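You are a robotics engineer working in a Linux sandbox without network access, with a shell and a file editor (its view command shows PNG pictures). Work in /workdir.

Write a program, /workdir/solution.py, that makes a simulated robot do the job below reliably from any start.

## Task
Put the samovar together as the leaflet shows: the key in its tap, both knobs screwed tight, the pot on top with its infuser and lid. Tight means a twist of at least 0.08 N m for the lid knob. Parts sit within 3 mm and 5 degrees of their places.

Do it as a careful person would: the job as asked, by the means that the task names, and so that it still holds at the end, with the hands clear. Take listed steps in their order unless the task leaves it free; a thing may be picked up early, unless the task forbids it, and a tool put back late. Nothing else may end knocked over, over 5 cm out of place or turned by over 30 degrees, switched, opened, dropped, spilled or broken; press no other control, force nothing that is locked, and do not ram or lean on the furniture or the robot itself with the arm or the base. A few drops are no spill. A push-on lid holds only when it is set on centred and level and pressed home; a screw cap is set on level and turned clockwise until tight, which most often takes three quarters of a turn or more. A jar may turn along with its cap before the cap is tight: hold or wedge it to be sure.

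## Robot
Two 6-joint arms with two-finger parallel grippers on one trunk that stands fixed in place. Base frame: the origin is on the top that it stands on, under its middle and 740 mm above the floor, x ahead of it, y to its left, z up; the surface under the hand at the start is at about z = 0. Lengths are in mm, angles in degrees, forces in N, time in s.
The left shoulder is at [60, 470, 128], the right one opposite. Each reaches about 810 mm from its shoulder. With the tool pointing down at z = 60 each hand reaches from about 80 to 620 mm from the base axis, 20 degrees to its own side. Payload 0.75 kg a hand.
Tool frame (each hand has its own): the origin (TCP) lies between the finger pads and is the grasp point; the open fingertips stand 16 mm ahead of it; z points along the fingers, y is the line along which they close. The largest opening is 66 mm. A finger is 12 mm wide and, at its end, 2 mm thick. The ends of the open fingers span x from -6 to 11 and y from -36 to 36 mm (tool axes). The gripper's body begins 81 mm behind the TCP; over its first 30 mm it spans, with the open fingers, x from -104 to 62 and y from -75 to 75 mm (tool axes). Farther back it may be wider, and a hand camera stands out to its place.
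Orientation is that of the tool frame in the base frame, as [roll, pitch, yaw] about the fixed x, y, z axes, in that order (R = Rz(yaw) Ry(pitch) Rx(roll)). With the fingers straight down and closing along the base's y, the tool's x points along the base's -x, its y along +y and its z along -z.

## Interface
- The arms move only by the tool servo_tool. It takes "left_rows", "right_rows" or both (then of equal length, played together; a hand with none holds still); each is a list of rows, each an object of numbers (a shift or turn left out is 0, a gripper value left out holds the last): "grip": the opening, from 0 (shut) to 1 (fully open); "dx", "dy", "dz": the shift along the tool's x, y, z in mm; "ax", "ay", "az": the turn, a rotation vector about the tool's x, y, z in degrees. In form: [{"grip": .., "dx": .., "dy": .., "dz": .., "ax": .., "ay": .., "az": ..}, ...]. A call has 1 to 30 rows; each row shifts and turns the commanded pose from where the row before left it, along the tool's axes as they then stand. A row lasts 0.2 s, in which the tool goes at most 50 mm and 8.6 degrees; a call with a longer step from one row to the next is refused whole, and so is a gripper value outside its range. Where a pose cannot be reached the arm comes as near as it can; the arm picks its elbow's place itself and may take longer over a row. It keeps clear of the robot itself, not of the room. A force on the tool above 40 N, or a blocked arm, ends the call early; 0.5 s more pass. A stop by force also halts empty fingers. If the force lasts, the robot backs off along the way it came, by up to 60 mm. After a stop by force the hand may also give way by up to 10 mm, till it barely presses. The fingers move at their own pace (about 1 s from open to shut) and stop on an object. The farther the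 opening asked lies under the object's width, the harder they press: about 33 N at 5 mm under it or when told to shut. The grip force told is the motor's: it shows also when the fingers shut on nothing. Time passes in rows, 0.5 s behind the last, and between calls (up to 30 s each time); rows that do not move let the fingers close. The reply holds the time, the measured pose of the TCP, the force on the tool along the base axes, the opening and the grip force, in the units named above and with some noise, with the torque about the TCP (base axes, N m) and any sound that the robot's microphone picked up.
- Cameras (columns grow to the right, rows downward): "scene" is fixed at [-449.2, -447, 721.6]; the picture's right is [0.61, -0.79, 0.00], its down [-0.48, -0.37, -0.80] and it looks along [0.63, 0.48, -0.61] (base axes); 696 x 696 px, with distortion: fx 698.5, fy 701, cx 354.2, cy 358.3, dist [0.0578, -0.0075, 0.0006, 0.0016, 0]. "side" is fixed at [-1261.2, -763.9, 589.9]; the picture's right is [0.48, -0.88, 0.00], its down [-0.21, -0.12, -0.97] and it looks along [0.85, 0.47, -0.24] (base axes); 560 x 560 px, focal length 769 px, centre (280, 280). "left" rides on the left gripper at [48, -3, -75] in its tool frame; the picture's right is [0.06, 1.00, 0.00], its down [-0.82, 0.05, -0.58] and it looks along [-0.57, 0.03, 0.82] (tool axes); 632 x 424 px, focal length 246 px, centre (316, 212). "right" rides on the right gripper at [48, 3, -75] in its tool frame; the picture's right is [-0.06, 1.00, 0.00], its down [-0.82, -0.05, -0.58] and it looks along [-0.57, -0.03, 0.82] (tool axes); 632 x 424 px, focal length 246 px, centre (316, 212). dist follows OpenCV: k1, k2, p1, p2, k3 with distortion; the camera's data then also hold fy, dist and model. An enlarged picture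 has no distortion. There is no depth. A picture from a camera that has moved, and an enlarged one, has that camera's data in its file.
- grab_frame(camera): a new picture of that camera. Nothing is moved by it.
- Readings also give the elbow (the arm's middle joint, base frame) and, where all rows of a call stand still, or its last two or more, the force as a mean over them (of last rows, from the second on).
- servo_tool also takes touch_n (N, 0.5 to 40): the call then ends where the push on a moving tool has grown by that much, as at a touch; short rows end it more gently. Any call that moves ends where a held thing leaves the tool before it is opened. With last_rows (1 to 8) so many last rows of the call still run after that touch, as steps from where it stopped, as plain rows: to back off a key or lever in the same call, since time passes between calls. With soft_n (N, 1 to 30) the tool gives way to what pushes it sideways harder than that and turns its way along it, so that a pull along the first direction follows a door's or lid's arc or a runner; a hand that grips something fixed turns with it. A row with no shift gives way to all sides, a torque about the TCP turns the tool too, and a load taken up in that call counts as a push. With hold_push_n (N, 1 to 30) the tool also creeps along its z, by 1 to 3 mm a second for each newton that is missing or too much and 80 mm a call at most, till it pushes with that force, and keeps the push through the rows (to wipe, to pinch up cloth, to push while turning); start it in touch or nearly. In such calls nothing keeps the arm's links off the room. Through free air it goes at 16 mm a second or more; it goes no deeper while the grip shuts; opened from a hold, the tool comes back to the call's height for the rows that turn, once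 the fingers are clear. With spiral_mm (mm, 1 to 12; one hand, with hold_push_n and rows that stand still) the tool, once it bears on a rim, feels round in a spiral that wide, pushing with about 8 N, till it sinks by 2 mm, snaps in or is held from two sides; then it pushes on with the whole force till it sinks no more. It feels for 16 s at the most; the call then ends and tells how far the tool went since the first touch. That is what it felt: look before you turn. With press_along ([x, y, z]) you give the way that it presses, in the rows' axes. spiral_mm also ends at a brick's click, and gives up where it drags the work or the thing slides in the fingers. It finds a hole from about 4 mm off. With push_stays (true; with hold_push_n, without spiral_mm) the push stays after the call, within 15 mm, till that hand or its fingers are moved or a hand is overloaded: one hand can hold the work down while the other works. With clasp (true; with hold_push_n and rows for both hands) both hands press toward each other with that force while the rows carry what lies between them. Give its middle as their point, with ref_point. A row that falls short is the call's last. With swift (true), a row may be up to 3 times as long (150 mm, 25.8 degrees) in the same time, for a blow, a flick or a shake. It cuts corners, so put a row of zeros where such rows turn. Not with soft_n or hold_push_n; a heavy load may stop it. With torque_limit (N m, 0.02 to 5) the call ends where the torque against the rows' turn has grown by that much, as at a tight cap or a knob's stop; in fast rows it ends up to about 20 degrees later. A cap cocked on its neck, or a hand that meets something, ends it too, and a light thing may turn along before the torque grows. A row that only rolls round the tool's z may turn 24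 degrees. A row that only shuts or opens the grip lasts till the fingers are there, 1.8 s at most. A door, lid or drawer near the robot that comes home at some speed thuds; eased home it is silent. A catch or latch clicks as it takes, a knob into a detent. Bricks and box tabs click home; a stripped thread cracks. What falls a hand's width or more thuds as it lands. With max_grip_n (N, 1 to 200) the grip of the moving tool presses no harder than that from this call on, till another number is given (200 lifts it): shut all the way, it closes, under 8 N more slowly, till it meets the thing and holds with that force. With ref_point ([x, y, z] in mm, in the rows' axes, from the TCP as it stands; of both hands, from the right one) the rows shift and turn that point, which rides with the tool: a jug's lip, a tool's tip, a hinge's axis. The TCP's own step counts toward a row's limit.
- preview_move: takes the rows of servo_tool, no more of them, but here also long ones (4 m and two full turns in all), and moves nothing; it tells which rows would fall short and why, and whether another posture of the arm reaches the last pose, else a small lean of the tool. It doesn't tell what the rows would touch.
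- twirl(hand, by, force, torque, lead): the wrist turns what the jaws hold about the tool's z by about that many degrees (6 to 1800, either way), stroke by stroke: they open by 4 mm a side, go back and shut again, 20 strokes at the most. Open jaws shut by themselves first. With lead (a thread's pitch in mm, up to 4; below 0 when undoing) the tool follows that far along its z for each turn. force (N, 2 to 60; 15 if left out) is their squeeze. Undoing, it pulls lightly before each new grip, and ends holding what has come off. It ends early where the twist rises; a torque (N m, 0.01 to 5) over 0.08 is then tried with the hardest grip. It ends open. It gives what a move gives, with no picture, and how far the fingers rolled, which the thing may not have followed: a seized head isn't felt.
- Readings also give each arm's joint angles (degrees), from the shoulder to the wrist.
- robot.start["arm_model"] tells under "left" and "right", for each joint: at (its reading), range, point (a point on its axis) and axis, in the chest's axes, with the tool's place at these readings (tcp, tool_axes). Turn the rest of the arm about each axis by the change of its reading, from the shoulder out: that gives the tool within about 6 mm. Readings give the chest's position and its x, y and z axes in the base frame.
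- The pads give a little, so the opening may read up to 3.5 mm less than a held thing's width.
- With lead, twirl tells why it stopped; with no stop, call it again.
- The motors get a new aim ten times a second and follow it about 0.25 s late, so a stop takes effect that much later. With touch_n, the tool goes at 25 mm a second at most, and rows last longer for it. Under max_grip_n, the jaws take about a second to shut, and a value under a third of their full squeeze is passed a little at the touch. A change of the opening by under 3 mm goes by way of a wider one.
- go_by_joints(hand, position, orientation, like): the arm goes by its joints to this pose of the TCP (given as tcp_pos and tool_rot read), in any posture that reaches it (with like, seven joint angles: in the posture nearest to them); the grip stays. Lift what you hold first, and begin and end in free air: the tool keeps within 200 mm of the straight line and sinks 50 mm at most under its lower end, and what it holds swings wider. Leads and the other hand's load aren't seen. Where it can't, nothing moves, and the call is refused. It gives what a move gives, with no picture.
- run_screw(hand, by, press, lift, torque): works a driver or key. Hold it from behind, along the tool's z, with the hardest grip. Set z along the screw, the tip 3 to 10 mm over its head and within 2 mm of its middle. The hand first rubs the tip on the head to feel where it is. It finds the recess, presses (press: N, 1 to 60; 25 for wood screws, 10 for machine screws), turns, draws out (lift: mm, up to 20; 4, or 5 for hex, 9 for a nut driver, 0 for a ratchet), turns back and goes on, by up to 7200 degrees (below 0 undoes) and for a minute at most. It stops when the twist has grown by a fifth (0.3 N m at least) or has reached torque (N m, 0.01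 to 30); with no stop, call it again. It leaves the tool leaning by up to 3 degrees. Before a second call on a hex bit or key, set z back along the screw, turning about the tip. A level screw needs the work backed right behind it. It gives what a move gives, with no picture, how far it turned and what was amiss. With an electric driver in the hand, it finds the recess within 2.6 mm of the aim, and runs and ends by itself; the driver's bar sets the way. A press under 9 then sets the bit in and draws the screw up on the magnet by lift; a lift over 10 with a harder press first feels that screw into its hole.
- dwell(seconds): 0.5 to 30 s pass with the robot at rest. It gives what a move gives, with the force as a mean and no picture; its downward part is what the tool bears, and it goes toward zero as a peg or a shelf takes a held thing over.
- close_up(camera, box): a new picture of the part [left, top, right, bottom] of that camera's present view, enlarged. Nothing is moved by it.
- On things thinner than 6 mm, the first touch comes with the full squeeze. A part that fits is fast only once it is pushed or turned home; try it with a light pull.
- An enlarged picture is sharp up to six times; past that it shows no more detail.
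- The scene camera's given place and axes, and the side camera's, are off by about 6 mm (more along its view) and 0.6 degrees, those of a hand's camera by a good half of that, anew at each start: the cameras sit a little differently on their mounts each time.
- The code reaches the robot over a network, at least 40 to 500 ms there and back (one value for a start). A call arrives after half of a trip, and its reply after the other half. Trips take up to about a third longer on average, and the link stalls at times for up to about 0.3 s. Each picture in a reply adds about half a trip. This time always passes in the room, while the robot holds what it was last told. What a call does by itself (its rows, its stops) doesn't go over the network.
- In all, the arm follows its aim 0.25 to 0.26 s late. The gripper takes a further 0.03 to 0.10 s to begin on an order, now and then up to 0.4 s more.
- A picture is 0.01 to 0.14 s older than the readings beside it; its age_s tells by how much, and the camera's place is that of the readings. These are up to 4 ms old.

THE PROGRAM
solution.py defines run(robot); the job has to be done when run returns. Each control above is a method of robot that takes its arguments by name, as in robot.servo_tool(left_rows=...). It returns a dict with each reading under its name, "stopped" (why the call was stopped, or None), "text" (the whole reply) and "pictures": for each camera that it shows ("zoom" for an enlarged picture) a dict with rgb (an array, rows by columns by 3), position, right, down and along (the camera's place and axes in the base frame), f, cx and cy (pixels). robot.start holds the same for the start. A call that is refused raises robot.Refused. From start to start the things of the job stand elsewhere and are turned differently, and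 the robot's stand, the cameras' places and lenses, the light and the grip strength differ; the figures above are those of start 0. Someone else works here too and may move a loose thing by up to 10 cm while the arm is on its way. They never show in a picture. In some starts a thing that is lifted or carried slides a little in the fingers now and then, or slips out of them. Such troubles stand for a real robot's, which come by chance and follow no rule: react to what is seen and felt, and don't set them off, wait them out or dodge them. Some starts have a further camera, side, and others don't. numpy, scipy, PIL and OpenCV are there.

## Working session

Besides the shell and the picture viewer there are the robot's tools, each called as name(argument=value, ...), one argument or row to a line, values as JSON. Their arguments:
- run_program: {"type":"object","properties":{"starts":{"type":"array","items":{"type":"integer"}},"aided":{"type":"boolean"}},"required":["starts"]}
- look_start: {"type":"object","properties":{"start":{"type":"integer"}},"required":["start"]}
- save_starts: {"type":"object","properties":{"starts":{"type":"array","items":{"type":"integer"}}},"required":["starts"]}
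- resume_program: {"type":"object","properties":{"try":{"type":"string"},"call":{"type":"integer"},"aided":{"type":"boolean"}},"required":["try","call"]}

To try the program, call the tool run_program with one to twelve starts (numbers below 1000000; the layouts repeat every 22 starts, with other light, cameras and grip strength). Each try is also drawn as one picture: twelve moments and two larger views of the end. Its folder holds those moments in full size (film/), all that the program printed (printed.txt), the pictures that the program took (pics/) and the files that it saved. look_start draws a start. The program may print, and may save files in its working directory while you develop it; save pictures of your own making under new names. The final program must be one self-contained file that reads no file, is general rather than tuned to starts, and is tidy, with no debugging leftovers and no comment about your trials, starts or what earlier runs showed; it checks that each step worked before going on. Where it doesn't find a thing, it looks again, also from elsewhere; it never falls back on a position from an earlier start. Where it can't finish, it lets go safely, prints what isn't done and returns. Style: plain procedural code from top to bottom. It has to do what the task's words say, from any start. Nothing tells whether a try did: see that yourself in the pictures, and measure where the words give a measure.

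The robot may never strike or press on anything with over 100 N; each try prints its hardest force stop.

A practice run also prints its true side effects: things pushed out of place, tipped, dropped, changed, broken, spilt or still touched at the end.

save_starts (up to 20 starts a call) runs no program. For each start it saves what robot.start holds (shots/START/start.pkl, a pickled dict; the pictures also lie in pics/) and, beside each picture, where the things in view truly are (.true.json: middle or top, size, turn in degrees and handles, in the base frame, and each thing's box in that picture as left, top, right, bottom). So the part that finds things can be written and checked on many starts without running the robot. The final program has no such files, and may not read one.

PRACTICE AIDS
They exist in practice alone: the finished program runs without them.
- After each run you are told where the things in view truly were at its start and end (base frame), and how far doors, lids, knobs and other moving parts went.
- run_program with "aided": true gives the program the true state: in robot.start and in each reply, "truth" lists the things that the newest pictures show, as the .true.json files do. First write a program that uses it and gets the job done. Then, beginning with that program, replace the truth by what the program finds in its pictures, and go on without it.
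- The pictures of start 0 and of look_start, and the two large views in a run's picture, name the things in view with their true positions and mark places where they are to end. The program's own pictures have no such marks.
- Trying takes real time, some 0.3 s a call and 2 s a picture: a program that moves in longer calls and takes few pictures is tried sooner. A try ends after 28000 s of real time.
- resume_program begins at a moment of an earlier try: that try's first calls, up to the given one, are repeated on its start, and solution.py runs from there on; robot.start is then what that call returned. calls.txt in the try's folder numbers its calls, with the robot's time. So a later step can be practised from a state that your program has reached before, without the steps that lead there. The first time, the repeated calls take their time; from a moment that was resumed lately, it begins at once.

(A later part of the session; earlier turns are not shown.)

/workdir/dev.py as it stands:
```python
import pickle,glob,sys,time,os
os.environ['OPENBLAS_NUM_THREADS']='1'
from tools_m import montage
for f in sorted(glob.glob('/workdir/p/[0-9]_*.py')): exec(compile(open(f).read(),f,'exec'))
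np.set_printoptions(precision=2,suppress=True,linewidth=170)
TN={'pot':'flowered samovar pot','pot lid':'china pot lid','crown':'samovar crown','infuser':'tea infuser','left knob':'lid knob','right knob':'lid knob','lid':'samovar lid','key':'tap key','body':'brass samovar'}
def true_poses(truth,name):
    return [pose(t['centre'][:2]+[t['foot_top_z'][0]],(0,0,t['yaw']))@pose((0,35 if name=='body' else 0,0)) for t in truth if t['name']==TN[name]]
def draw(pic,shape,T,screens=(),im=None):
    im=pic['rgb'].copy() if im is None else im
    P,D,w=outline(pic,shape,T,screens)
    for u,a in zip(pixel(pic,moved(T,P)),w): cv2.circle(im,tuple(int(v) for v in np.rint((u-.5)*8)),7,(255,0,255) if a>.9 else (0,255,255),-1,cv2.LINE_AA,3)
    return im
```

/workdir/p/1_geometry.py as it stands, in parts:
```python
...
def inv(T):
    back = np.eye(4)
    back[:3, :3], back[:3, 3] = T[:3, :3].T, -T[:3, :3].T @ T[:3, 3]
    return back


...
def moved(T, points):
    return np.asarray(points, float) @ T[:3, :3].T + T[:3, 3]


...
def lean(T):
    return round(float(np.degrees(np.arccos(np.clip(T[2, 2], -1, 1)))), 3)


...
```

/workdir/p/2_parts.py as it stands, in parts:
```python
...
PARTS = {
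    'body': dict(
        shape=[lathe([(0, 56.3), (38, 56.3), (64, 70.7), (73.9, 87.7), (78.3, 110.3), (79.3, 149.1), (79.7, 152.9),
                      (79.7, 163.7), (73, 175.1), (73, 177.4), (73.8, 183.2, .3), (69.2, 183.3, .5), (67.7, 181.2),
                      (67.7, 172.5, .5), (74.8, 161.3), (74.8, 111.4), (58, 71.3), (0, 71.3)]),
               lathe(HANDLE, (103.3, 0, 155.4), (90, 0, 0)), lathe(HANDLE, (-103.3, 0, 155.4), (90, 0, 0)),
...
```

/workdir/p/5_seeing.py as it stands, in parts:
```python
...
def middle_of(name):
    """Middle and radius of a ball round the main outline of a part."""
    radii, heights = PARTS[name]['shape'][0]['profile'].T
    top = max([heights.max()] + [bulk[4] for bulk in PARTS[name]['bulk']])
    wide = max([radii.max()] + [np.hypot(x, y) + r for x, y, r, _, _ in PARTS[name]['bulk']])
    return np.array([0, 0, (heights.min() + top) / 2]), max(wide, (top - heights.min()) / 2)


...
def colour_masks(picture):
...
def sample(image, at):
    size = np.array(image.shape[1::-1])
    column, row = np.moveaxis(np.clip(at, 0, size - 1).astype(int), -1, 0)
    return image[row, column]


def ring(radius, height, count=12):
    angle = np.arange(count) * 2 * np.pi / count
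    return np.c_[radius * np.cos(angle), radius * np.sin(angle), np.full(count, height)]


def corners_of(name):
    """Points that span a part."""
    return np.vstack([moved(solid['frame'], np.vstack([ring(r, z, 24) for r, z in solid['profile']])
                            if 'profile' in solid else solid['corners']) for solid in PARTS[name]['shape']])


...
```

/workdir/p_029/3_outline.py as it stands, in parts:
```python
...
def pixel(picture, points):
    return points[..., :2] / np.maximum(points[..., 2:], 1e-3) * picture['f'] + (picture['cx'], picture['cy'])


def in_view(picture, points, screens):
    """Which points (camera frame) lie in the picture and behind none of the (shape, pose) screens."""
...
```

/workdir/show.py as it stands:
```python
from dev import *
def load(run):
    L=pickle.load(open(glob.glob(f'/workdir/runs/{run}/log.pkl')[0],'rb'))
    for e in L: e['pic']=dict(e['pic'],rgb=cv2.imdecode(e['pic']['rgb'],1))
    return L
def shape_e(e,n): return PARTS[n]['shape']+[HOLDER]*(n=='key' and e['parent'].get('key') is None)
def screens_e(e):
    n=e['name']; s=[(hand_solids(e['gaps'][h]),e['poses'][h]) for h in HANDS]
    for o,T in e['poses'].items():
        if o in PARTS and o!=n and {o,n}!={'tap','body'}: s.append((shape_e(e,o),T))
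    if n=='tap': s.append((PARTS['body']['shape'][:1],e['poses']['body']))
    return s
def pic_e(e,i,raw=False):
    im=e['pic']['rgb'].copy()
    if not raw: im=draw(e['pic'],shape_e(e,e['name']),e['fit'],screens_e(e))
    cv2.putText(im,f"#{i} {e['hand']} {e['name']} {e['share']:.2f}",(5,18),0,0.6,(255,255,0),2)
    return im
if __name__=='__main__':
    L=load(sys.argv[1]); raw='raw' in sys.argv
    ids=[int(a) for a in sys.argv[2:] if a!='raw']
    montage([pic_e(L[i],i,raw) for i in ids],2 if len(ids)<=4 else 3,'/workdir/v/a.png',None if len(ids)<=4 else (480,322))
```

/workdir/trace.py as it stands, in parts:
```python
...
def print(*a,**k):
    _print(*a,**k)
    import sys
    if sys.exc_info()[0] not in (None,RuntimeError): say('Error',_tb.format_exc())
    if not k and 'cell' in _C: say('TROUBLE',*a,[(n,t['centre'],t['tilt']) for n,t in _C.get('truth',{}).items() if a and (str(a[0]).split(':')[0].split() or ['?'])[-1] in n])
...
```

View /workdir/v/a.png

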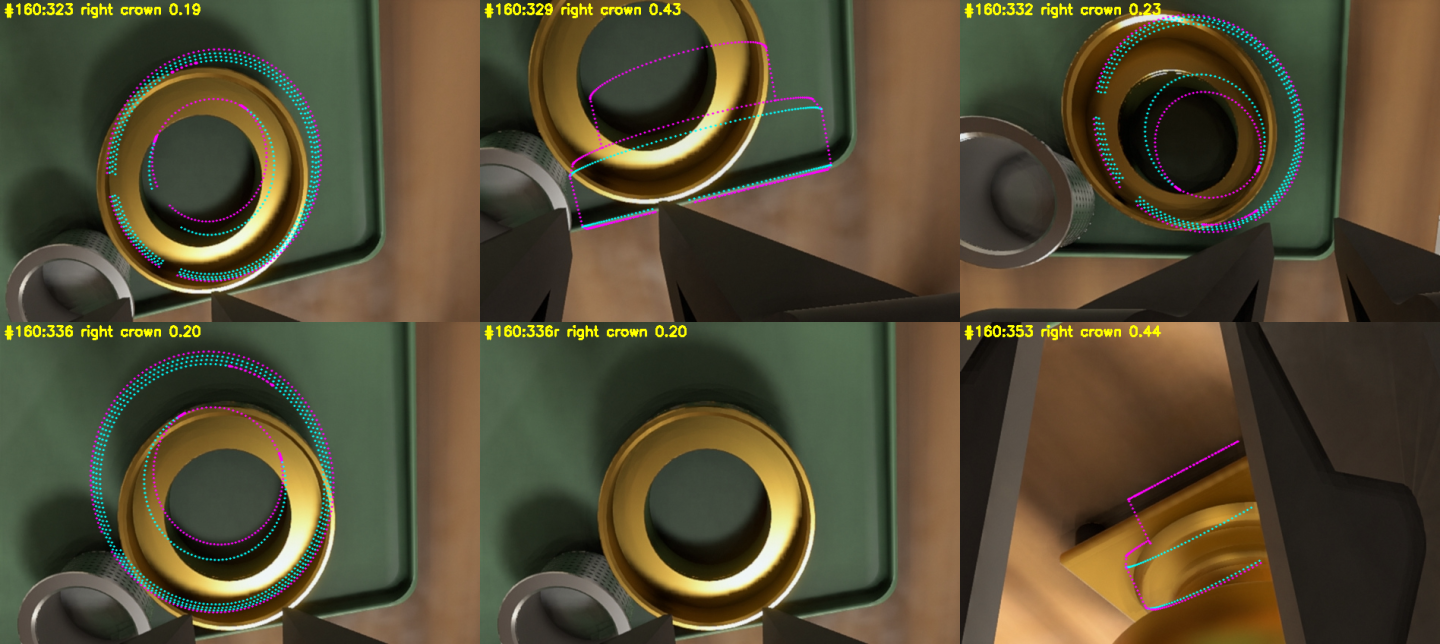

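```bash
cd /workdir && awk -F'[][]' '$2>=55 && $2<=185' runs/030_start138/trace.txt | grep -vE "unseen" | awk '/see left key/{n++; if(n>1)next} !/see left key/{n=0} {print}' | cut -c1-150 | head -120
```

```text
[56]   see left key #39 share 0.59 sig 0.8 d [-0.3  0.1 -0.2] [ 0.1 -0.1 -0. ] 
[56] settle 0 miss [ 0.7  0.9  4.4 -0.2  0.1  0.2]
[59] settle 2 miss [ 0.2 -0.6  0.8  0.2 -0.1  0.2]
[60] gap left 0 32.3 23.7
[62]   see left key #40 share 0.57 sig 1.1 d [1.1 0.4 0.8] [-0.2 -2.   0.2] 
[62] turn left key 0 joints [-81.1  38.2  58.2   2.8  83.   93.2]
[64] travel left [140.9 -10.7 181.7] miss [ 0.7  2.2  1.2  0.1 -0.4  0. ]
[65]   see left key #64 share 0.61 sig 0.6 d [ 0.1 -0.2  0.8] [-0.4  0.4  0.1] 
[66]   see right body #65 share 0.67 sig 3.3 d [ 4.8  0.2 -2.1] [-0.5 -0.3 -1.1] 
[67]   see left body #66 share 0.59 sig 1.1 d [-1.  -0.7 -2.1] [ 0.1  0.3 -0.1] 
[68]   see left tap #67 share 0.75 sig 0.9 d [ 0.  -0.2  1.5] [-0.3 -0.3  0.3] 
[68] surprise 0.6
[69] settle 1 miss [-0.2 -0.8 -6.1 -0.4  0.2 -0.1]
[71]   see left key #68 share 0.57 sig 0.6 d [ 0.  -0.3  0.7] [-0.5  0.3  0. ] 
[72]   see right body #69 share 0.66 sig 2.5 d [ 1.3  1.5 -1.1] [-0.2 -0.4 -0.6] 
[73]   see left body #70 share 0.59 sig 0.8 d [-0.5  0.2  0. ] [ 0.1  0.1 -0.1] 
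[74]   see left tap #71 share 0.73 sig 0.9 d [-0.1  0.1  1. ] [-0.2 -0.4  0.3] 
[74] surprise 0.8
[76] settle 2 miss [ 0.2 -0.  -1.2  0.3  0.2 -0.1]
[77]    low [-0.5  0.9 27.4 -0.1 -0.1  0.1] [0.37, -0.93, 2.15]
[78]    low [-0.5  1.  25.7 -0.1 -0.1  0.1] [0.25, -1.26, 3.24]
[79]    low [ 0.2  0.4 24.3 -0.1 -0.1  0.1] [0.84, -0.66, 2.99]
[80]    low [-0.3 -0.5 21.1  0.   0.1 -0. ] [0.37, 0.26, 2.21]
[81]    low [-0.7 -0.4 19.6  0.   0.3  0. ] [-0.48, 2.9, 0.95]
[82]    low [-0.2 -0.6 18.   0.   0.2  0. ] [0.11, -1.17, 2.95]
[83]    low [ 0.2 -0.5 16.8  0.   0.2  0. ] [-1.17, -0.08, 3.8]
[84]    low [ 0.2 -0.5 14.5  0.   0.2  0. ] [-0.73, -0.78, 3.42]
[85]    low [ 0.2 -0.6 13.3  0.   0.3  0. ] [-1.34, 1.27, 3.42]
[86]    low [ 0.1 -0.5 11.4  0.   0.3 -0.1] [-1.38, 1.47, 4.23]
[87]    low [ 0.1 -0.5  9.5  0.   0.3 -0.1] [-1.6, 0.41, 3.91]
[88]    low [-0.  -0.2  7.   0.   0.3 -0.1] [-1.24, -0.63, 3.58]
[89]    low [ 0.  -0.   5.7  0.   0.3 -0.1] [-2.1, 1.67, 3.62]
[90]    low [ 0.1 -0.2  3.7  0.   0.3 -0. ] [-1.36, 0.94, 3.82]
[91]    low [ 0.3  0.4  2.8  0.   0.2 -0. ] [-1.52, 0.26, 9.7]
[91] lowered 2.8
[93]   see left key #72 share 0.60 sig 2.0 d [-1.4 -0.3  0.7] [-0.4  2.2  0.1] 
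[94]   see right body #73 share 0.66 sig 2.1 d [ 1.3  1.9 -1.5] [-0.2 -0.3 -0.4] 
[95]   see left body #74 share 0.55 sig 1.0 d [ 0.   0.4 -0.2] [0.2 0.1 0.3] 
[96]   see left tap #75 share 0.74 sig 0.7 d [ 0.1 -0.1  1.1] [-0.2 -0.4  0.2] 
[96] surprise 1.3
[97] settle 1 miss [ 0.6 -1.3  6.6  0.7 -0.6 -0.1]
[99]   see left key #76 share 0.61 sig 0.6 d [-0.3 -0.1  0.2] [-0.2  0.6  0.2] 
[100]   see right body #77 share 0.65 sig 1.9 d [ 0.7  1.5 -1.2] [-0.2 -0.3 -0.3] 
[101]   see left body #78 share 0.56 sig 1.4 d [-0.6  0.9  0. ] [0.3 0.2 0.2] 
[102]   see left tap #79 share 0.72 sig 0.7 d [0.  0.1 1. ] [-0.3 -0.4  0. ] 
[102] surprise 0.6
[105] settle 3 miss [ 0.   0.5 -0.6  0.1 -0.   0.1]
[106]    low [ 0.1 -0.5 26.4 -0.1  0.  -0.1] [1.58, -13.37, 2.09]
[107]    low [-0.2 -0.1 24.6 -0.   0.  -0.1] [1.87, -13.59, 1.78]
[108]    low [-0.  -0.1 21.4 -0.  -0.1 -0.2] [1.92, -13.07, 1.51]
[109]    low [-1.  -0.5 19.3  0.1  0.   0.1] [0.32, -4.82, -2.53]
[110]    low [-0.7 -0.3 19.2  0.1 -0.1  0.2] [1.07, -9.42, 1.62]
[111]    low [-0.3 -0.  18.5  0.2 -0.2  0.1] [-0.07, -3.52, 0.56]
[112]    low [-0.2 -0.  18.5  0.2 -0.2  0.1] [-0.43, -4.73, 1.61]
[113]    low [ 0.1 -0.1 18.2  0.  -0.3  0. ] [-0.53, -2.94, 1.81]
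[114]    low [ 0.5 -0.2 17.2 -0.1 -0.4  0. ] [-0.42, -4.05, 2.74]
[115]    low [ 0.4 -0.2 17.  -0.1 -0.4  0. ] [-0.94, -0.51, 1.09]
[116]    low [ 0.3 -0.5 15.7 -0.1 -0.4 -0.1] [-0.65, -2.79, 3.16]
[117]    low [-0.4  0.1 14.1 -0.   0.  -0. ] [-2.06, 8.52, -2.28]
[118]    low [-0.3  0.1 13.9 -0.   0.  -0. ] [-1.36, 4.13, 0.74]
[119]    low [ 0.3  0.1 12.2 -0.  -0.1 -0.1] [-1.12, -0.09, 3.21]
[120]    low [ 0.2 -0.2 10.8 -0.  -0.1 -0.1] [-0.89, -0.72, 3.27]
[121]    low [ 0.5 -0.1  9.8 -0.  -0.1 -0.1] [-1.24, 1.06, 3.86]
[122]    low [ 0.1  0.3  7.1 -0.   0.   0.1] [-0.88, 0.02, 2.84]
[123]    low [ 0.2  0.1  5.8 -0.   0.   0.1] [-0.58, -0.72, 2.95]
[124]    low [0.1 0.  4.4 0.  0.  0.1] [-0.41, -1.04, 3.26]
[125]    low [0.2 0.1 3.  0.1 0.  0.1] [-0.68, -1.02, 5.87]
[126]    low [0.3 0.4 2.9 0.1 0.  0.2] [-0.55, -2.42, 12.69]
[126] lowered 2.9
[128]   see left key #80 share 0.59 sig 1.7 d [-1.1 -0.1  0.7] [-0.3  1.9  0.1] 
[129]   see right body #81 share 0.66 sig 1.4 d [ 0.5  1.2 -1. ] [-0.1 -0.1 -0.3] 
[130]   see left body #82 share 0.57 sig 0.8 d [ 0.4 -1.1 -0.2] [-0.2  0.  -0.2] 
[131]   see left tap #83 share 0.74 sig 0.7 d [ 0.1 -0.1  0.6] [-0.1 -0.5  0.4] 
[131] surprise 0.9
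[131] settle 0 miss [-0.1 -0.5  3.7  0.8 -0.7 -0.4]
[133]   see left key #84 share 0.59 sig 0.5 d [ 0.2 -0.  -0.2] [-0.  -0.2  0.1] 
[134]   see right body #85 share 0.65 sig 1.3 d [ 0.8  1.1 -0.9] [-0.1 -0.3 -0. ] 
[135]   see left body #86 share 0.59 sig 1.1 d [-0.5  0.6  0.4] [0.2 0.1 0.2] 
[136]   see left tap #87 share 0.74 sig 0.7 d [-0.2  0.1  0. ] [-0.3 -0.5  0.1] 
[136] surprise 0.6
[140] settle 4 miss [ 0.4  0.4  1.3  0.  -0.1  0. ]
[141]    low [-0.8 -0.6 21.9 -0.   0.1 -0.1] [1.65, -11.65, 1.92]
[142]    low [-0.4 -0.5 19.1 -0.  -0.  -0.2] [1.56, -10.73, 1.48]
[143]    low [-0.8 -0.5 19.2 -0.  -0.   0.1] [0.13, -0.17, -1.94]
[144]    low [-0.8 -0.4 19.3 -0.  -0.   0.1] [0.19, -1.83, -0.25]
[145]    low [ 0.2 -0.4 19.3 -0.  -0.2  0.1] [-0.04, -1.25, 0.51]
[146]    low [ 0.4 -0.3 18.6 -0.  -0.3  0.1] [0.26, -3.67, 2.95]
[147]    low [ 0.4 -0.2 18.4 -0.  -0.3  0.1] [0.33, -1.78, 1.9]
[148]    low [ 0.6 -0.4 17.3 -0.  -0.3  0.1] [-0.06, -2.81, 2.96]
[149]    low [-0.7  0.3 15.9  0.1 -0.   0. ] [-1.13, 6.97, -1.77]
[150]    low [-0.8  0.3 15.2  0.1  0.1  0. ] [-1.05, 6.48, -0.75]
[151]    low [ 0.3  0.1 14.8  0.1 -0.   0. ] [-0.21, 2.77, 1.85]
[152]    low [ 0.3  0.  13.6  0.1 -0.   0. ] [-0.81, 2.38, 2.5]
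[153]    low [ 0.4 -0.2 11.5  0.1 -0.  -0.1] [-0.34, 0.14, 3.72]
[154]    low [ 0.4 -0.3 10.2  0.1 -0.  -0.1] [-0.65, 0.76, 4.04]
[155]    low [ 0.5  0.1  7.1 -0.  -0.  -0.1] [-0.63, -0.84, 3.38]
[156]    low [ 0.1  0.1  4.8 -0.  -0.  -0.1] [-0.41, -1.88, 3.03]
[157]    low [ 0.1 -0.1  3.  -0.  -0.  -0.1] [0.09, -1.42, 5.02]
[158]    low [ 0.1  0.   2.9 -0.  -0.  -0.1] [0.45, -3.01, 10.78]
[158] lowered 2.9
[159] TROUBLE key: it did not go into its place [('tap key', [149.0, -10.0, 147.0], 2)]
[160] gap left 0 32.3 23.8
[161]   see left key #88 share 0.61 sig 1.2 d [-0.8  0.   0.4] [ 0.1  1.4 -0. ] 
[161] turn left key 180 joints [-77.2  38.8  57.8  -4.4  83.2 -81.8]
[163] travel left [148.3  -7.9 180.5] miss [ 0.  -2.2  2.8 -0.2  0.7 -0.5]
[164]   see left key #89 share 0.53 sig 1.1 d [ 0.6 -0.4  0.6] [-0.7 -1.1 -0.1] 
[165]   see right body #113 share 0.67 sig 1.0 d [ 0.5  0.8 -0.7] [-0.1 -0.2 -0. ] 
[166]   see left tap #114 share 0.75 sig 0.8 d [-0.2  0.8  2.2] [ 0.1 -0.3 -0. ] 
[166] surprise 1.5
[167] settle 1 miss [ 0.5 -0.  -5.6  0.5 -0.6  0.1]
[169]   see left key #115 share 0.58 sig 1.0 d [-0.6 -0.5 -0. ] [-0.8  0.6 -0.1] 
[170]   see right body #116 share 0.69 sig 0.6 d [ 0.2  0.5 -0.3] [ 0.  -0.1  0. ] 
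[171]   see left tap #117 share 0.66 sig 0.5 d [-0.1  0.   0.5] [-0.2 -0.2 -0.8] 
[171] surprise 0.4
[171] settle 0 miss [ 0.3  0.4 -1.5 -0.5 -0.2 -0.5]
[172]    low [ 0.3 -0.8 26.7  0.4  0.   0.5] [0.52, -1.08, 2.7]
[173]    low [ 0.5 -0.3 25.   0.2 -0.1  0.3] [0.42, -0.45, 2.44]
[174]    low [ 0.1  0.3 23.5  0.2 -0.1  0.2] [0.44, -0.4, 2.58]
[175]    low [-0.1 -0.6 21.1 -0.  -0.3 -0.1] [0.03, -0.21, 2.44]
[176]    low [-0.7  0.1 19.8 -0.  -0.2 -0. ] [0.37, -0.82, 3.0]
```

```bash
cd /workdir && awk -F'[][]' '$2>=318 && $2<=350' runs/030_start122/trace.txt | grep -vE "unseen" | awk '/see left right/{n++; if(n>1)next} !/see left right/{n=0} {print}' | cut -c1-170 | head -40; grep SEAT runs/030_start127/trace.txt | sed 's/lidyaw.*TRUTH//' | cut -c1-130
```

```text
[318]   see left tap #190 share 0.71 sig 1.1 d [-0.  -0.9 -2.4] [ 0.2 -0.6 -0.5] 
[319]   see left key #191 share 0.68 sig 1.0 d [ 0.3 -1.4 -1.7] [-0.6 -0.5 -0.6] 
[320]   see left lid #192 share 0.56 sig 3.2 d [-0.5  1.6  3.6] [-0.2 -0.6 -1.3] 
[321]   see left left knob #193 share 0.70 sig 1.0 d [-0.5  1.3  2. ] [-0.1 -0.5 -0. ] 
[321] LINE lid True lid -0.0,0.2/-1.2 (-1.8,1.0/0)
[322]   see left lid #194 share 0.55 sig 1.4 d [-0.4  0.7  1.5] [-0.1 -0.3 -0.1] 
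[323]   see right lid #195 share 0.58 sig 1.1 d [-0.4  0.1 -0.1] [-0.1 -0.3  0.6] 
[324]   see left left knob #196 share 0.69 sig 0.4 d [-0.4  0.8  1.1] [-0.1 -0.3 -0. ] 
[324] SEAT left knob [-0.4 -0.1  0.2 -1.2] lean 0.3 lidyaw -1.2 TRUTH samov:236,-27,0/-85/0 key:157,-34,80/-84/0 lid:273,-22,176/-85/0 knob8:268,33,186/89/0
[324] plan left right knob tilt -35 tool 35 joints [-97.    8.7 132.    0.3  73.6   8.1]
[325] travel left [ 45.7 315.6  78.1] miss [ 2.9 -0.2  1.8  0.  -0.4  1.2]
[326] gap left 31 30.6 0.1
[327]   see left right knob #197 share 0.72 sig 1.3 d [ 1.4  1.4 -0.1] [ 0.1 -1.2  0. ] 
[329] settle 2 miss [-0.2 -0.8  5.2  0.3  0.   0. ]
[331]   see left right knob #198 share 0.77 sig 2.6 d [ 1.  -0.  -0.3] [-1.  -2.2  0.1] 
[332] settle 1 miss [ 0.1 -0.3  3.3 -0.1  0.  -0.4]
[333] !! servo_tool None ["left hand out of reach, approached as far as the arm can: row 1 (row 1: the arm would meet the robot's body; short by 4.0 mm and 0.0 degrees)"]
[333] TROUBLE right knob: a pose was out of reach [('lid knob7', [59.0, 354.0, 18.0], 0), ('lid knob8', [268.0, 33.0, 200.0], 0)]
[334] gap left 31 30.6 0.0
[335] plan left right knob tilt -35 tool 35 joints [-89.6   8.8 132.   -3.7  73.7   2.4]
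[336] travel left [ 56.2 314.2  78.1] miss [-0.4 -1.4 -0.2  0.5  0.   0. ]
[337] gap left 31 30.6 0.0
[338]   see left right knob #199 share 0.78 sig 0.6 d [ 0.4 -0.3 -0.3] [-0.4 -0.6  0.2] 
[338] settle 0 miss [-1.1 -1.   9.6  0.3 -0.  -0.3]
[340]   see left right knob #200 share 0.76 sig 1.3 d [-0.2 -0.2 -0.1] [-1.  -0.4  0. ] 
[340] settle 0 miss [ 0.5  0.1  4.4 -0.2  0.1 -0. ]
[344] settle 3 miss [ 0.3 -0.3  0.9 -0.1 -0.2  0.2]
[345] gap left 0 20.7 32.9
[347]   see left right knob #201 share 0.69 sig 1.4 d [ 0.3  1.3 -2.3] [ 0.7  0.5 -0. ] 
[347] turn left right knob -100 joints [ -60.9   35.8   52.8  -23.5   62.2 -140.5]
[348] travel right [ 226.6 -169.9  293. ] miss [-2.8 -0.2 -4.2 -0.8 -0.9  0.4]
[350] travel left [274.5 -69.5 251.3] miss [ 7.4  3.6 -4.8 -0.3  1.1  0.6]
[109] SEAT key [ 0.5  0.2  0.4 -0.5] lean 0.3  samov:233,2,0/-92/0 key:154,4,80/88/0
[148] SEAT lid [ 0.3 -0.6  0.1 -0.2] lean 0.2  samov:233,2,0/-92/0 key:154,4,80/88/0 lid:269,1,176/-92/0
[187] SEAT left knob [-0.2 -0.2  3.1  0.1] lean 0.4  samov:233,2,0/-92/0 key:154,4,80/88/0 lid:269,0,176/-91/0 knob8:270,56,189/-7
[284] SEAT left knob [-0.2 -0.1  0.1  2.6] lean 0.1  samov:236,4,0/-88/0 key:157,0,80/93/0 lid:272,6,176/-85/0 knob8:267,62,186/-7
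[340] SEAT right knob [-0.1 -0.4  3.2  2.6] lean 0.5  samov:236,4,0/-88/0 key:157,0,80/93/0 lid:272,6,176/-85/0 knob7:277,-50,189/
[434] SEAT right knob [ 0.2 -0.2 -0.   0.9] lean 0.1  samov:240,1,0/-89/0 key:161,-1,80/92/0 lid:278,2,176/-89/0 knob7:279,-54,186
[486] SEAT lid [-0.   0.   0.2 -0.1] lean 0.2  samov:240,1,0/-89/0 key:161,-1,80/92/0 lid:277,2,176/-90/0 knob7:277,-54,186/80/0 k
[551] SEAT crown [-0.4  0.2  0.1 -0.9] lean 0.4  samov:240,1,0/-89/0 key:161,-1,80/92/0 lid:277,2,176/-90/0 crown:277,2,197/137/0 
[603] SEAT pot [-0.5  1.   0.4 -0.5] lean 0.2  samov:240,1,0/-89/0 key:161,-1,80/92/0 lid:277,2,176/-90/0 crown:277,2,197/137/0 po
[668] SEAT infuser [-0.5  0.3  0.6 -0.4] lean 0.1  samov:240,1,0/-89/0 key:161,-1,80/92/0 lid:277,2,176/-90/0 crown:277,2,197/137/
[740] SEAT pot lid [ 0.7  0.6  0.3 -0.8] lean 0.2  samov:240,1,0/-89/0 key:161,-1,80/92/0 lid:277,2,176/-90/0 crown:277,2,197/137/
```

```bash
cd /workdir && cat drop_test.py | head -40; cat > t34.py <<'E'
from show import *
np.set_printoptions(precision=1,suppress=True)
TN={'pot':'flowered samovar pot','pot lid':'china pot lid','crown':'samovar crown','infuser':'tea infuser','left knob':'lid knob','right knob':'lid knob','lid':'samovar lid','key':'tap key','body':'brass samovar'}
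up={}
for run in sys.argv[1:]:
    try: L=pickle.load(open(f'/workdir/runs/{run}/log.pkl','rb'))
    except Exception: continue
    for i,e in enumerate(L):
        n=e['name']
        if e['search'] is None or e['share']<(0.52 if PARTS[n]['size']<20 else .41): continue
        if any(x['pid']==e['pid'] and x['share']>e['share'] for x in L[max(i-6,0):i+6]): continue
        pic=dict(e['pic'],rgb=cv2.imdecode(e['pic']['rgb'],1)); W=inv(e['view'])@e['fit']; m=moved(W,middle_of(n)[0])
        tr=[t for k,t in e['truth'].items() if k.startswith(TN[n])]
        if not tr: continue
        t=min(tr,key=lambda t:np.linalg.norm(np.array(t['centre'])[:2]-m[:2])); d=np.linalg.norm(np.array(t['centre'])[:2]-m[:2])
        masks=colour_masks(pic); sh=[]
        for col,r,h in PARTS[n]['paint']:
            P=moved(e['fit'],ring(r,h,24)); seen=in_view(pic,P,screens_e(e)[:2])
            sh.append(sample(masks[col],pixel(pic,P))[seen].sum()/max(seen.sum(),12))
        low=moved(W,corners_of(n))[:,2].min()
        if lean(W)<3 and t['tilt']<5 and d<(45 if n=='body' else 20): up.setdefault(n,[]).append(sh[0])
        else: print(run,i,n,f"share {e['share']:.2f} lean {lean(W):.0f} true {t['tilt']} off {d:.0f} low {low:.0f} paint",np.round(sh,2).tolist(),flush=True)
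print({n:np.round(np.sort(v)[:4],2).tolist() for n,v in up.items()})
E
python t34.py $(ls runs | grep -E "^0(2[0-9]|30)_") | cut -c1-400
```

```text
# ---- development only: lets chosen parts fall during their carry
STEPS=[s for s in STEPS if s[0] is fit_part]
_DROP={}
_bh,_tv,_at=bring_home,travel,attempt
def bring_home(cell,hand,name,turn):
    if not _DROP:
        st=cell['robot'].start; rng=_DROP['rng']=np.random.default_rng(int(abs(st['left_tcp_pos'][0]*10+st['right_tcp_pos'][1]*1000))+_SEED)
        for n,p in _ODDS.items(): _DROP[n]=rng.uniform()<p
    if _DROP.get(name):
        _DROP[name]=False; real=drive; got=[]
        globals()['drive']=lambda c,h,ps,**k: got.extend(ps)
        try: travel(cell,hand,pose((0,0,PARTS[name]['entry']+25))@seat_of(cell,name)@turn@inv(cell['pose'][name]))
        finally: globals()['drive']=real
        k=int(_DROP['rng'].uniform(0,_UPTO)*(len(got)-3))+1; drive(cell,hand,got[:k]+[got[k-1]])
        set_gap(cell,hand,open_gap(name,cell['width'])); say('DROP',name,k,len(got),where(cell,name)[:3,3])
        raise RuntimeError('DROPPED')
    _bh(cell,hand,name,turn)
def attempt(cell,step,name,tries):
    ok=_at(cell,step,name,min(tries,4)); say('STEP',name,ok)
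    return ok or name in('key','left knob','right knob','pot lid')
_SEED,_UPTO=0,0.5
_ODDS={'key':1,'left knob':.6,'right knob':.6,'crown':.6,'pot':.7,'infuser':.8,'pot lid':1}
021_start12 0 lid share 0.60 lean 3 true 0 off 14 low 0 paint [0.96, 0.95]
021_start16 12 left knob share 0.74 lean 4 true 0 off 3 low -3 paint [1.0]
021_start18 14 pot share 0.53 lean 5 true 0 off 15 low 1 paint [1.0]
021_start20 14 pot share 0.51 lean 4 true 0 off 15 low 9 paint [1.0]
021_start21 0 lid share 0.68 lean 4 true 0 off 19 low -1 paint [0.92, 0.9]
021_start7 0 lid share 0.64 lean 3 true 0 off 14 low -1 paint [0.83, 0.9]
021_start9 9 pot share 0.54 lean 3 true 0 off 14 low 0 paint [1.0]
022_start0 12 pot share 0.55 lean 4 true 0 off 15 low 6 paint [1.0]
022_start10 9 pot share 0.61 lean 3 true 0 off 11 low 2 paint [1.0]
022_start10 299 crown share 0.42 lean 2 true 23 off 2 low 8 paint [0.83]
022_start12 0 lid share 0.61 lean 3 true 0 off 14 low 1 paint [0.96, 0.95]
022_start13 0 lid share 0.60 lean 4 true 0 off 19 low 1 paint [0.95, 1.0]
022_start2 0 lid share 0.67 lean 3 true 0 off 19 low 2 paint [0.83, 0.95]
022_start2 26 right knob share 0.85 lean 3 true 0 off 6 low 2 paint [1.0]
022_start5 152 lid share 0.44 lean 2 true 163 off 288 low 19 paint [1.0, 1.0]
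023_start0 14 pot share 0.57 lean 4 true 0 off 15 low 6 paint [1.0]
023_start0 57 key share 0.54 lean 100 true 99 off 4 low 4 paint [1.0, 1.0]
023_start0 105 left knob share 0.70 lean 79 true 79 off 4 low -0 paint [0.83]
023_start0 113 left knob share 0.67 lean 90 true 90 off 3 low 3 paint [1.0]
023_start0 155 right knob share 0.54 lean 175 true 180 off 309 low 37 paint [0.33]
023_start0 175 right knob share 0.61 lean 90 true 180 off 328 low -14 paint [0.96]
023_start0 185 right knob share 0.65 lean 180 true 180 off 3 low 1 paint [0.83]
023_start0 191 right knob share 0.70 lean 93 true 90 off 1 low -0 paint [1.0]
023_start0 219 crown share 0.62 lean 175 true 180 off 7 low 1 paint [1.0]
023_start0 238 crown share 0.43 lean 57 true 58 off 6 low 5 paint [0.88]
023_start0 269 pot share 0.43 lean 104 true 124 off 7 low 7 paint [0.92]
023_start5 63 right knob share 0.69 lean 2 true 0 off 45 low -8 paint [1.0]
023_start5 76 lid share 0.64 lean 3 true 0 off 37 low -9 paint [1.0, 1.0]
023_start5 88 key share 0.54 lean 0 true 0 off 49 low 3 paint [1.0, 1.0]
023_start5 101 left knob share 0.75 lean 0 true 0 off 43 low 24 paint [0.92]
023_start5 120 right knob share 0.71 lean 0 true 0 off 39 low 10 paint [1.0]
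023_start5 128 left knob share 0.67 lean 1 true 0 off 22 low 18 paint [1.0]
023_start8 46 key share 0.60 lean 99 true 99 off 1 low -1 paint [1.0, 1.0]
023_start8 86 body share 0.45 lean 1 true 48 off 58 low 50 paint [0.75]
023_start8 101 body share 0.47 lean 9 true 48 off 65 low 28 paint [1.0]
023_start8 131 body share 0.46 lean 8 true 48 off 46 low 27 paint [0.83]
023_start8 161 body share 0.42 lean 3 true 48 off 50 low 50 paint [0.94]
023_start8 163 body share 0.42 lean 4 true 48 off 50 low 34 paint [1.0]
026_start10 24 pot share 0.60 lean 3 true 0 off 11 low 3 paint [0.95]
026_start12 0 lid share 0.61 lean 3 true 0 off 14 low 0 paint [0.96, 0.95]
026_start13 0 lid share 0.59 lean 4 true 0 off 19 low 1 paint [0.95, 1.0]
026_start13 202 right knob share 0.66 lean 129 true 79 off 182 low -30 paint [1.0]
026_start13 363 right knob share 0.56 lean 97 true 0 off 358 low -12 paint [0.0]
026_start13 405 right knob share 0.66 lean 152 true 79 off 223 low 8 paint [0.83]
026_start13 425 right knob share 0.68 lean 137 true 79 off 265 low 10 paint [0.62]
026_start13 609 right knob share 0.59 lean 136 true 79 off 280 low -20 paint [0.88]
026_start13 638 right knob share 0.74 lean 105 true 79 off 213 low 14 paint [0.21]
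026_start13 831 right knob share 0.61 lean 161 true 79 off 221 low 41 paint [0.79]
026_start13 835 right knob share 0.71 lean 143 true 79 off 274 low 2 paint [0.96]
026_start13 851 right knob share 0.62 lean 151 true 79 off 222 low 5 paint [0.79]
026_start13 858 right knob share 0.59 lean 93 true 79 off 285 low -13 paint [0.25]
026_start13 1202 right knob share 0.53 lean 97 true 0 off 324 low 7 paint [0.42]
026_start16 12 left knob share 0.74 lean 4 true 0 off 3 low -3 paint [1.0]
026_start17 18 right knob share 0.65 lean 4 true 0 off 4 low -0 paint [1.0]
026_start18 14 pot share 0.54 lean 4 true 0 off 15 low 1 paint [1.0]
026_start18 98 right knob share 0.62 lean 168 true 0 off 4 low 10 paint [1.0]
026_start20 14 pot share 0.50 lean 4 true 0 off 15 low 9 paint [1.0]
026_start20 149 crown share 0.54 lean 24 true 25 off 5 low 1 paint [0.91]
026_start21 0 lid share 0.66 lean 4 true 0 off 19 low -1 paint [0.92, 0.9]
026_start21 14 pot share 0.51 lean 4 true 0 off 13 low 3 paint [1.0]
026_start21 23 body share 0.64 lean 1 true 0 off 45 low 57 paint [1.0]
026_start21 145 right knob share 0.52 lean 92 true 48 off 374 low 27 paint [0.0]
026_start21 154 right knob share 0.58 lean 137 true 48 off 179 low 1 paint [0.96]
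026_start21 218 right knob share 0.55 lean 94 true 48 off 413 low -62 paint [1.0]
026_start21 305 right knob share 0.53 lean 93 true 0 off 348 low -5 paint [1.0]
026_start21 370 right knob share 0.79 lean 135 true 48 off 194 low 16 paint [1.0]
026_start21 379 right knob share 0.55 lean 94 true 48 off 380 low -5 paint [0.0]
026_start21 424 right knob share 0.63 lean 157 true 48 off 158 low -16 paint [0.38]
026_start21 729 right knob share 0.55 lean 87 true 48 off 252 low -57 paint [0.0]
026_start21 772 right knob share 0.54 lean 93 true 0 off 347 low 3 paint [1.0]
026_start21 871 right knob share 0.61 lean 79 true 48 off 194 low -5 paint [0.75]
026_start21 921 right knob share 0.60 lean 94 true 48 off 408 low 0 paint [0.75]
026_start21 964 right knob share 0.53 lean 92 true 48 off 278 low -19 paint [0.0]
026_start21 1008 right knob share 0.53 lean 93 true 0 off 348 low -12 paint [1.0]
026_start3 0 lid share 0.64 lean 4 true 0 off 17 low 1 paint [0.79, 0.9]
026_start4 12 right knob share 0.75 lean 4 true 0 off 8 low 2 paint [0.0]
026_start4 13 pot share 0.54 lean 4 true 0 off 16 low -0 paint [1.0]
026_start6 27 pot share 0.49 lean 3 true 0 off 13 low 3 paint [1.0]
027_start13 0 lid share 0.59 lean 4 true 0 off 19 low 1 paint [0.95, 1.0]
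027_start16 12 left knob share 0.76 lean 4 true 0 off 3 low -3 paint [1.0]
027_start16 122 right knob share 0.74 lean 171 true 0 off 1 low 9 paint [1.0]
027_start16 126 right knob share 0.73 lean 4 true 0 off 1 low -1 paint [1.0]
027_start16 135 right knob share 0.72 lean 173 true 0 off 3 low 8 paint [1.0]
027_start21 0 lid share 0.67 lean 4 true 0 off 19 low -1 paint [0.96, 0.9]
027_start21 16 pot share 0.51 lean 4 true 0 off 13 low 3 paint [1.0]
027_start22 12 pot share 0.56 lean 4 true 0 off 16 low 5 paint [1.0]
027_start24 0 lid share 0.66 lean 3 true 0 off 18 low 3 paint [0.83, 0.95]
027_start24 13 right knob share 0.56 lean 6 true 0 off 93 low 2 paint [0.94]
027_start24 33 pot share 0.58 lean 3 true 0 off 14 low 4 paint [1.0]
027_start28 14 pot share 0.51 lean 3 true 0 off 14 low 2 paint [1.0]
027_start31 9 pot share 0.56 lean 4 true 0 off 16 low 1 paint [0.95]
027_start31 208 pot share 0.54 lean 66 true 67 off 2 low 4 paint [0.83]
027_start36 0 lid share 0.70 lean 4 true 0 off 15 low -1 paint [1.0, 0.96]
027_start36 25 body share 0.62 lean 0 true 0 off 49 low 56 paint [1.0]
028_start16 12 left knob share 0.75 lean 4 true 0 off 3 low -3 paint [1.0]
028_start22 12 pot share 0.56 lean 4 true 0 off 16 low 6 paint [1.0]
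028_start36 0 lid share 0.70 lean 4 true 0 off 15 low -1 paint [1.0, 0.96]
028_start36 24 body share 0.60 lean 0 true 0 off 46 low 57 paint [1.0]
029_start100 0 lid share 0.63 lean 3 true 0 off 14 low 0 paint [0.96, 0.95]
029_start100 17 body share 0.66 lean 1 true 0 off 46 low 56 paint [1.0]
029_start101 0 lid share 0.64 lean 4 true 0 off 19 low 2 paint [0.9, 0.94]
029_start101 126 right knob share 0.71 lean 91 true 90 off 4 low 2 paint [1.0]
029_start102 0 lid share 0.62 lean 4 true 0 off 17 low -1 paint [1.0, 1.0]
029_start102 26 body share 0.47 lean 0 true 0 off 50 low 56 paint [1.0]
029_start106 8 pot share 0.54 lean 5 true 0 off 18 low 1 paint [1.0]
029_start108 22 pot lid share 0.80 lean 4 true 0 off 20 low 5 paint [1.0, 1.0]
029_start109 0 lid share 0.58 lean 4 true 0 off 20 low -2 paint [1.0, 0.92]
029_start110 12 pot share 0.57 lean 4 true 0 off 14 low 5 paint [1.0]
030_start112 0 lid share 0.63 lean 3 true 0 off 18 low 2 paint [0.86, 0.94]
030_start113 0 lid share 0.60 lean 4 true 0 off 18 low 1 paint [0.96, 0.9]
030_start114 12 pot share 0.57 lean 4 true 0 off 16 low -1 paint [1.0]
030_start116 29 pot share 0.55 lean 3 true 0 off 13 low 3 paint [0.76]
030_start122 0 lid share 0.65 lean 3 true 0 off 14 low 0 paint [0.79, 0.94]
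030_start123 0 lid share 0.69 lean 4 true 0 off 18 low 2 paint [0.95, 0.94]
030_start123 11 right knob share 0.53 lean 1 true 0 off 97 low 1 paint [0.83]
030_start123 343 pot share 0.50 lean 66 true 67 off 4 low 5 paint [1.0]
030_start138 14 pot share 0.53 lean 3 true 0 off 14 low 3 paint [1.0]
030_start160 10 pot share 0.53 lean 3 true 0 off 13 low 3 paint [1.0]
030_start160 329 crown share 0.43 lean 68 true 0 off 16 low 25 paint [0.62]
030_start160 353 crown share 0.44 lean 50 true 0 off 209 low -13 paint [1.0]
{'key': [0.0, 0.04, 0.21, 0.25], 'left knob': [0.38, 0.58, 0.62, 0.67], 'right knob': [0.0, 0.0, 0.0, 0.0], 'pot': [0.85, 0.85, 0.9, 0.95], 'crown': [0.67, 0.75, 0.75, 0.75], 'pot lid': [1.0, 1.0, 1.0, 1.0], 'infuser': [1.0, 1.0, 1.0, 1.0], 'body': [0.92, 0.92, 0.96, 1.0], 'lid': [0.75, 0.79, 0.83, 0.83]}
```

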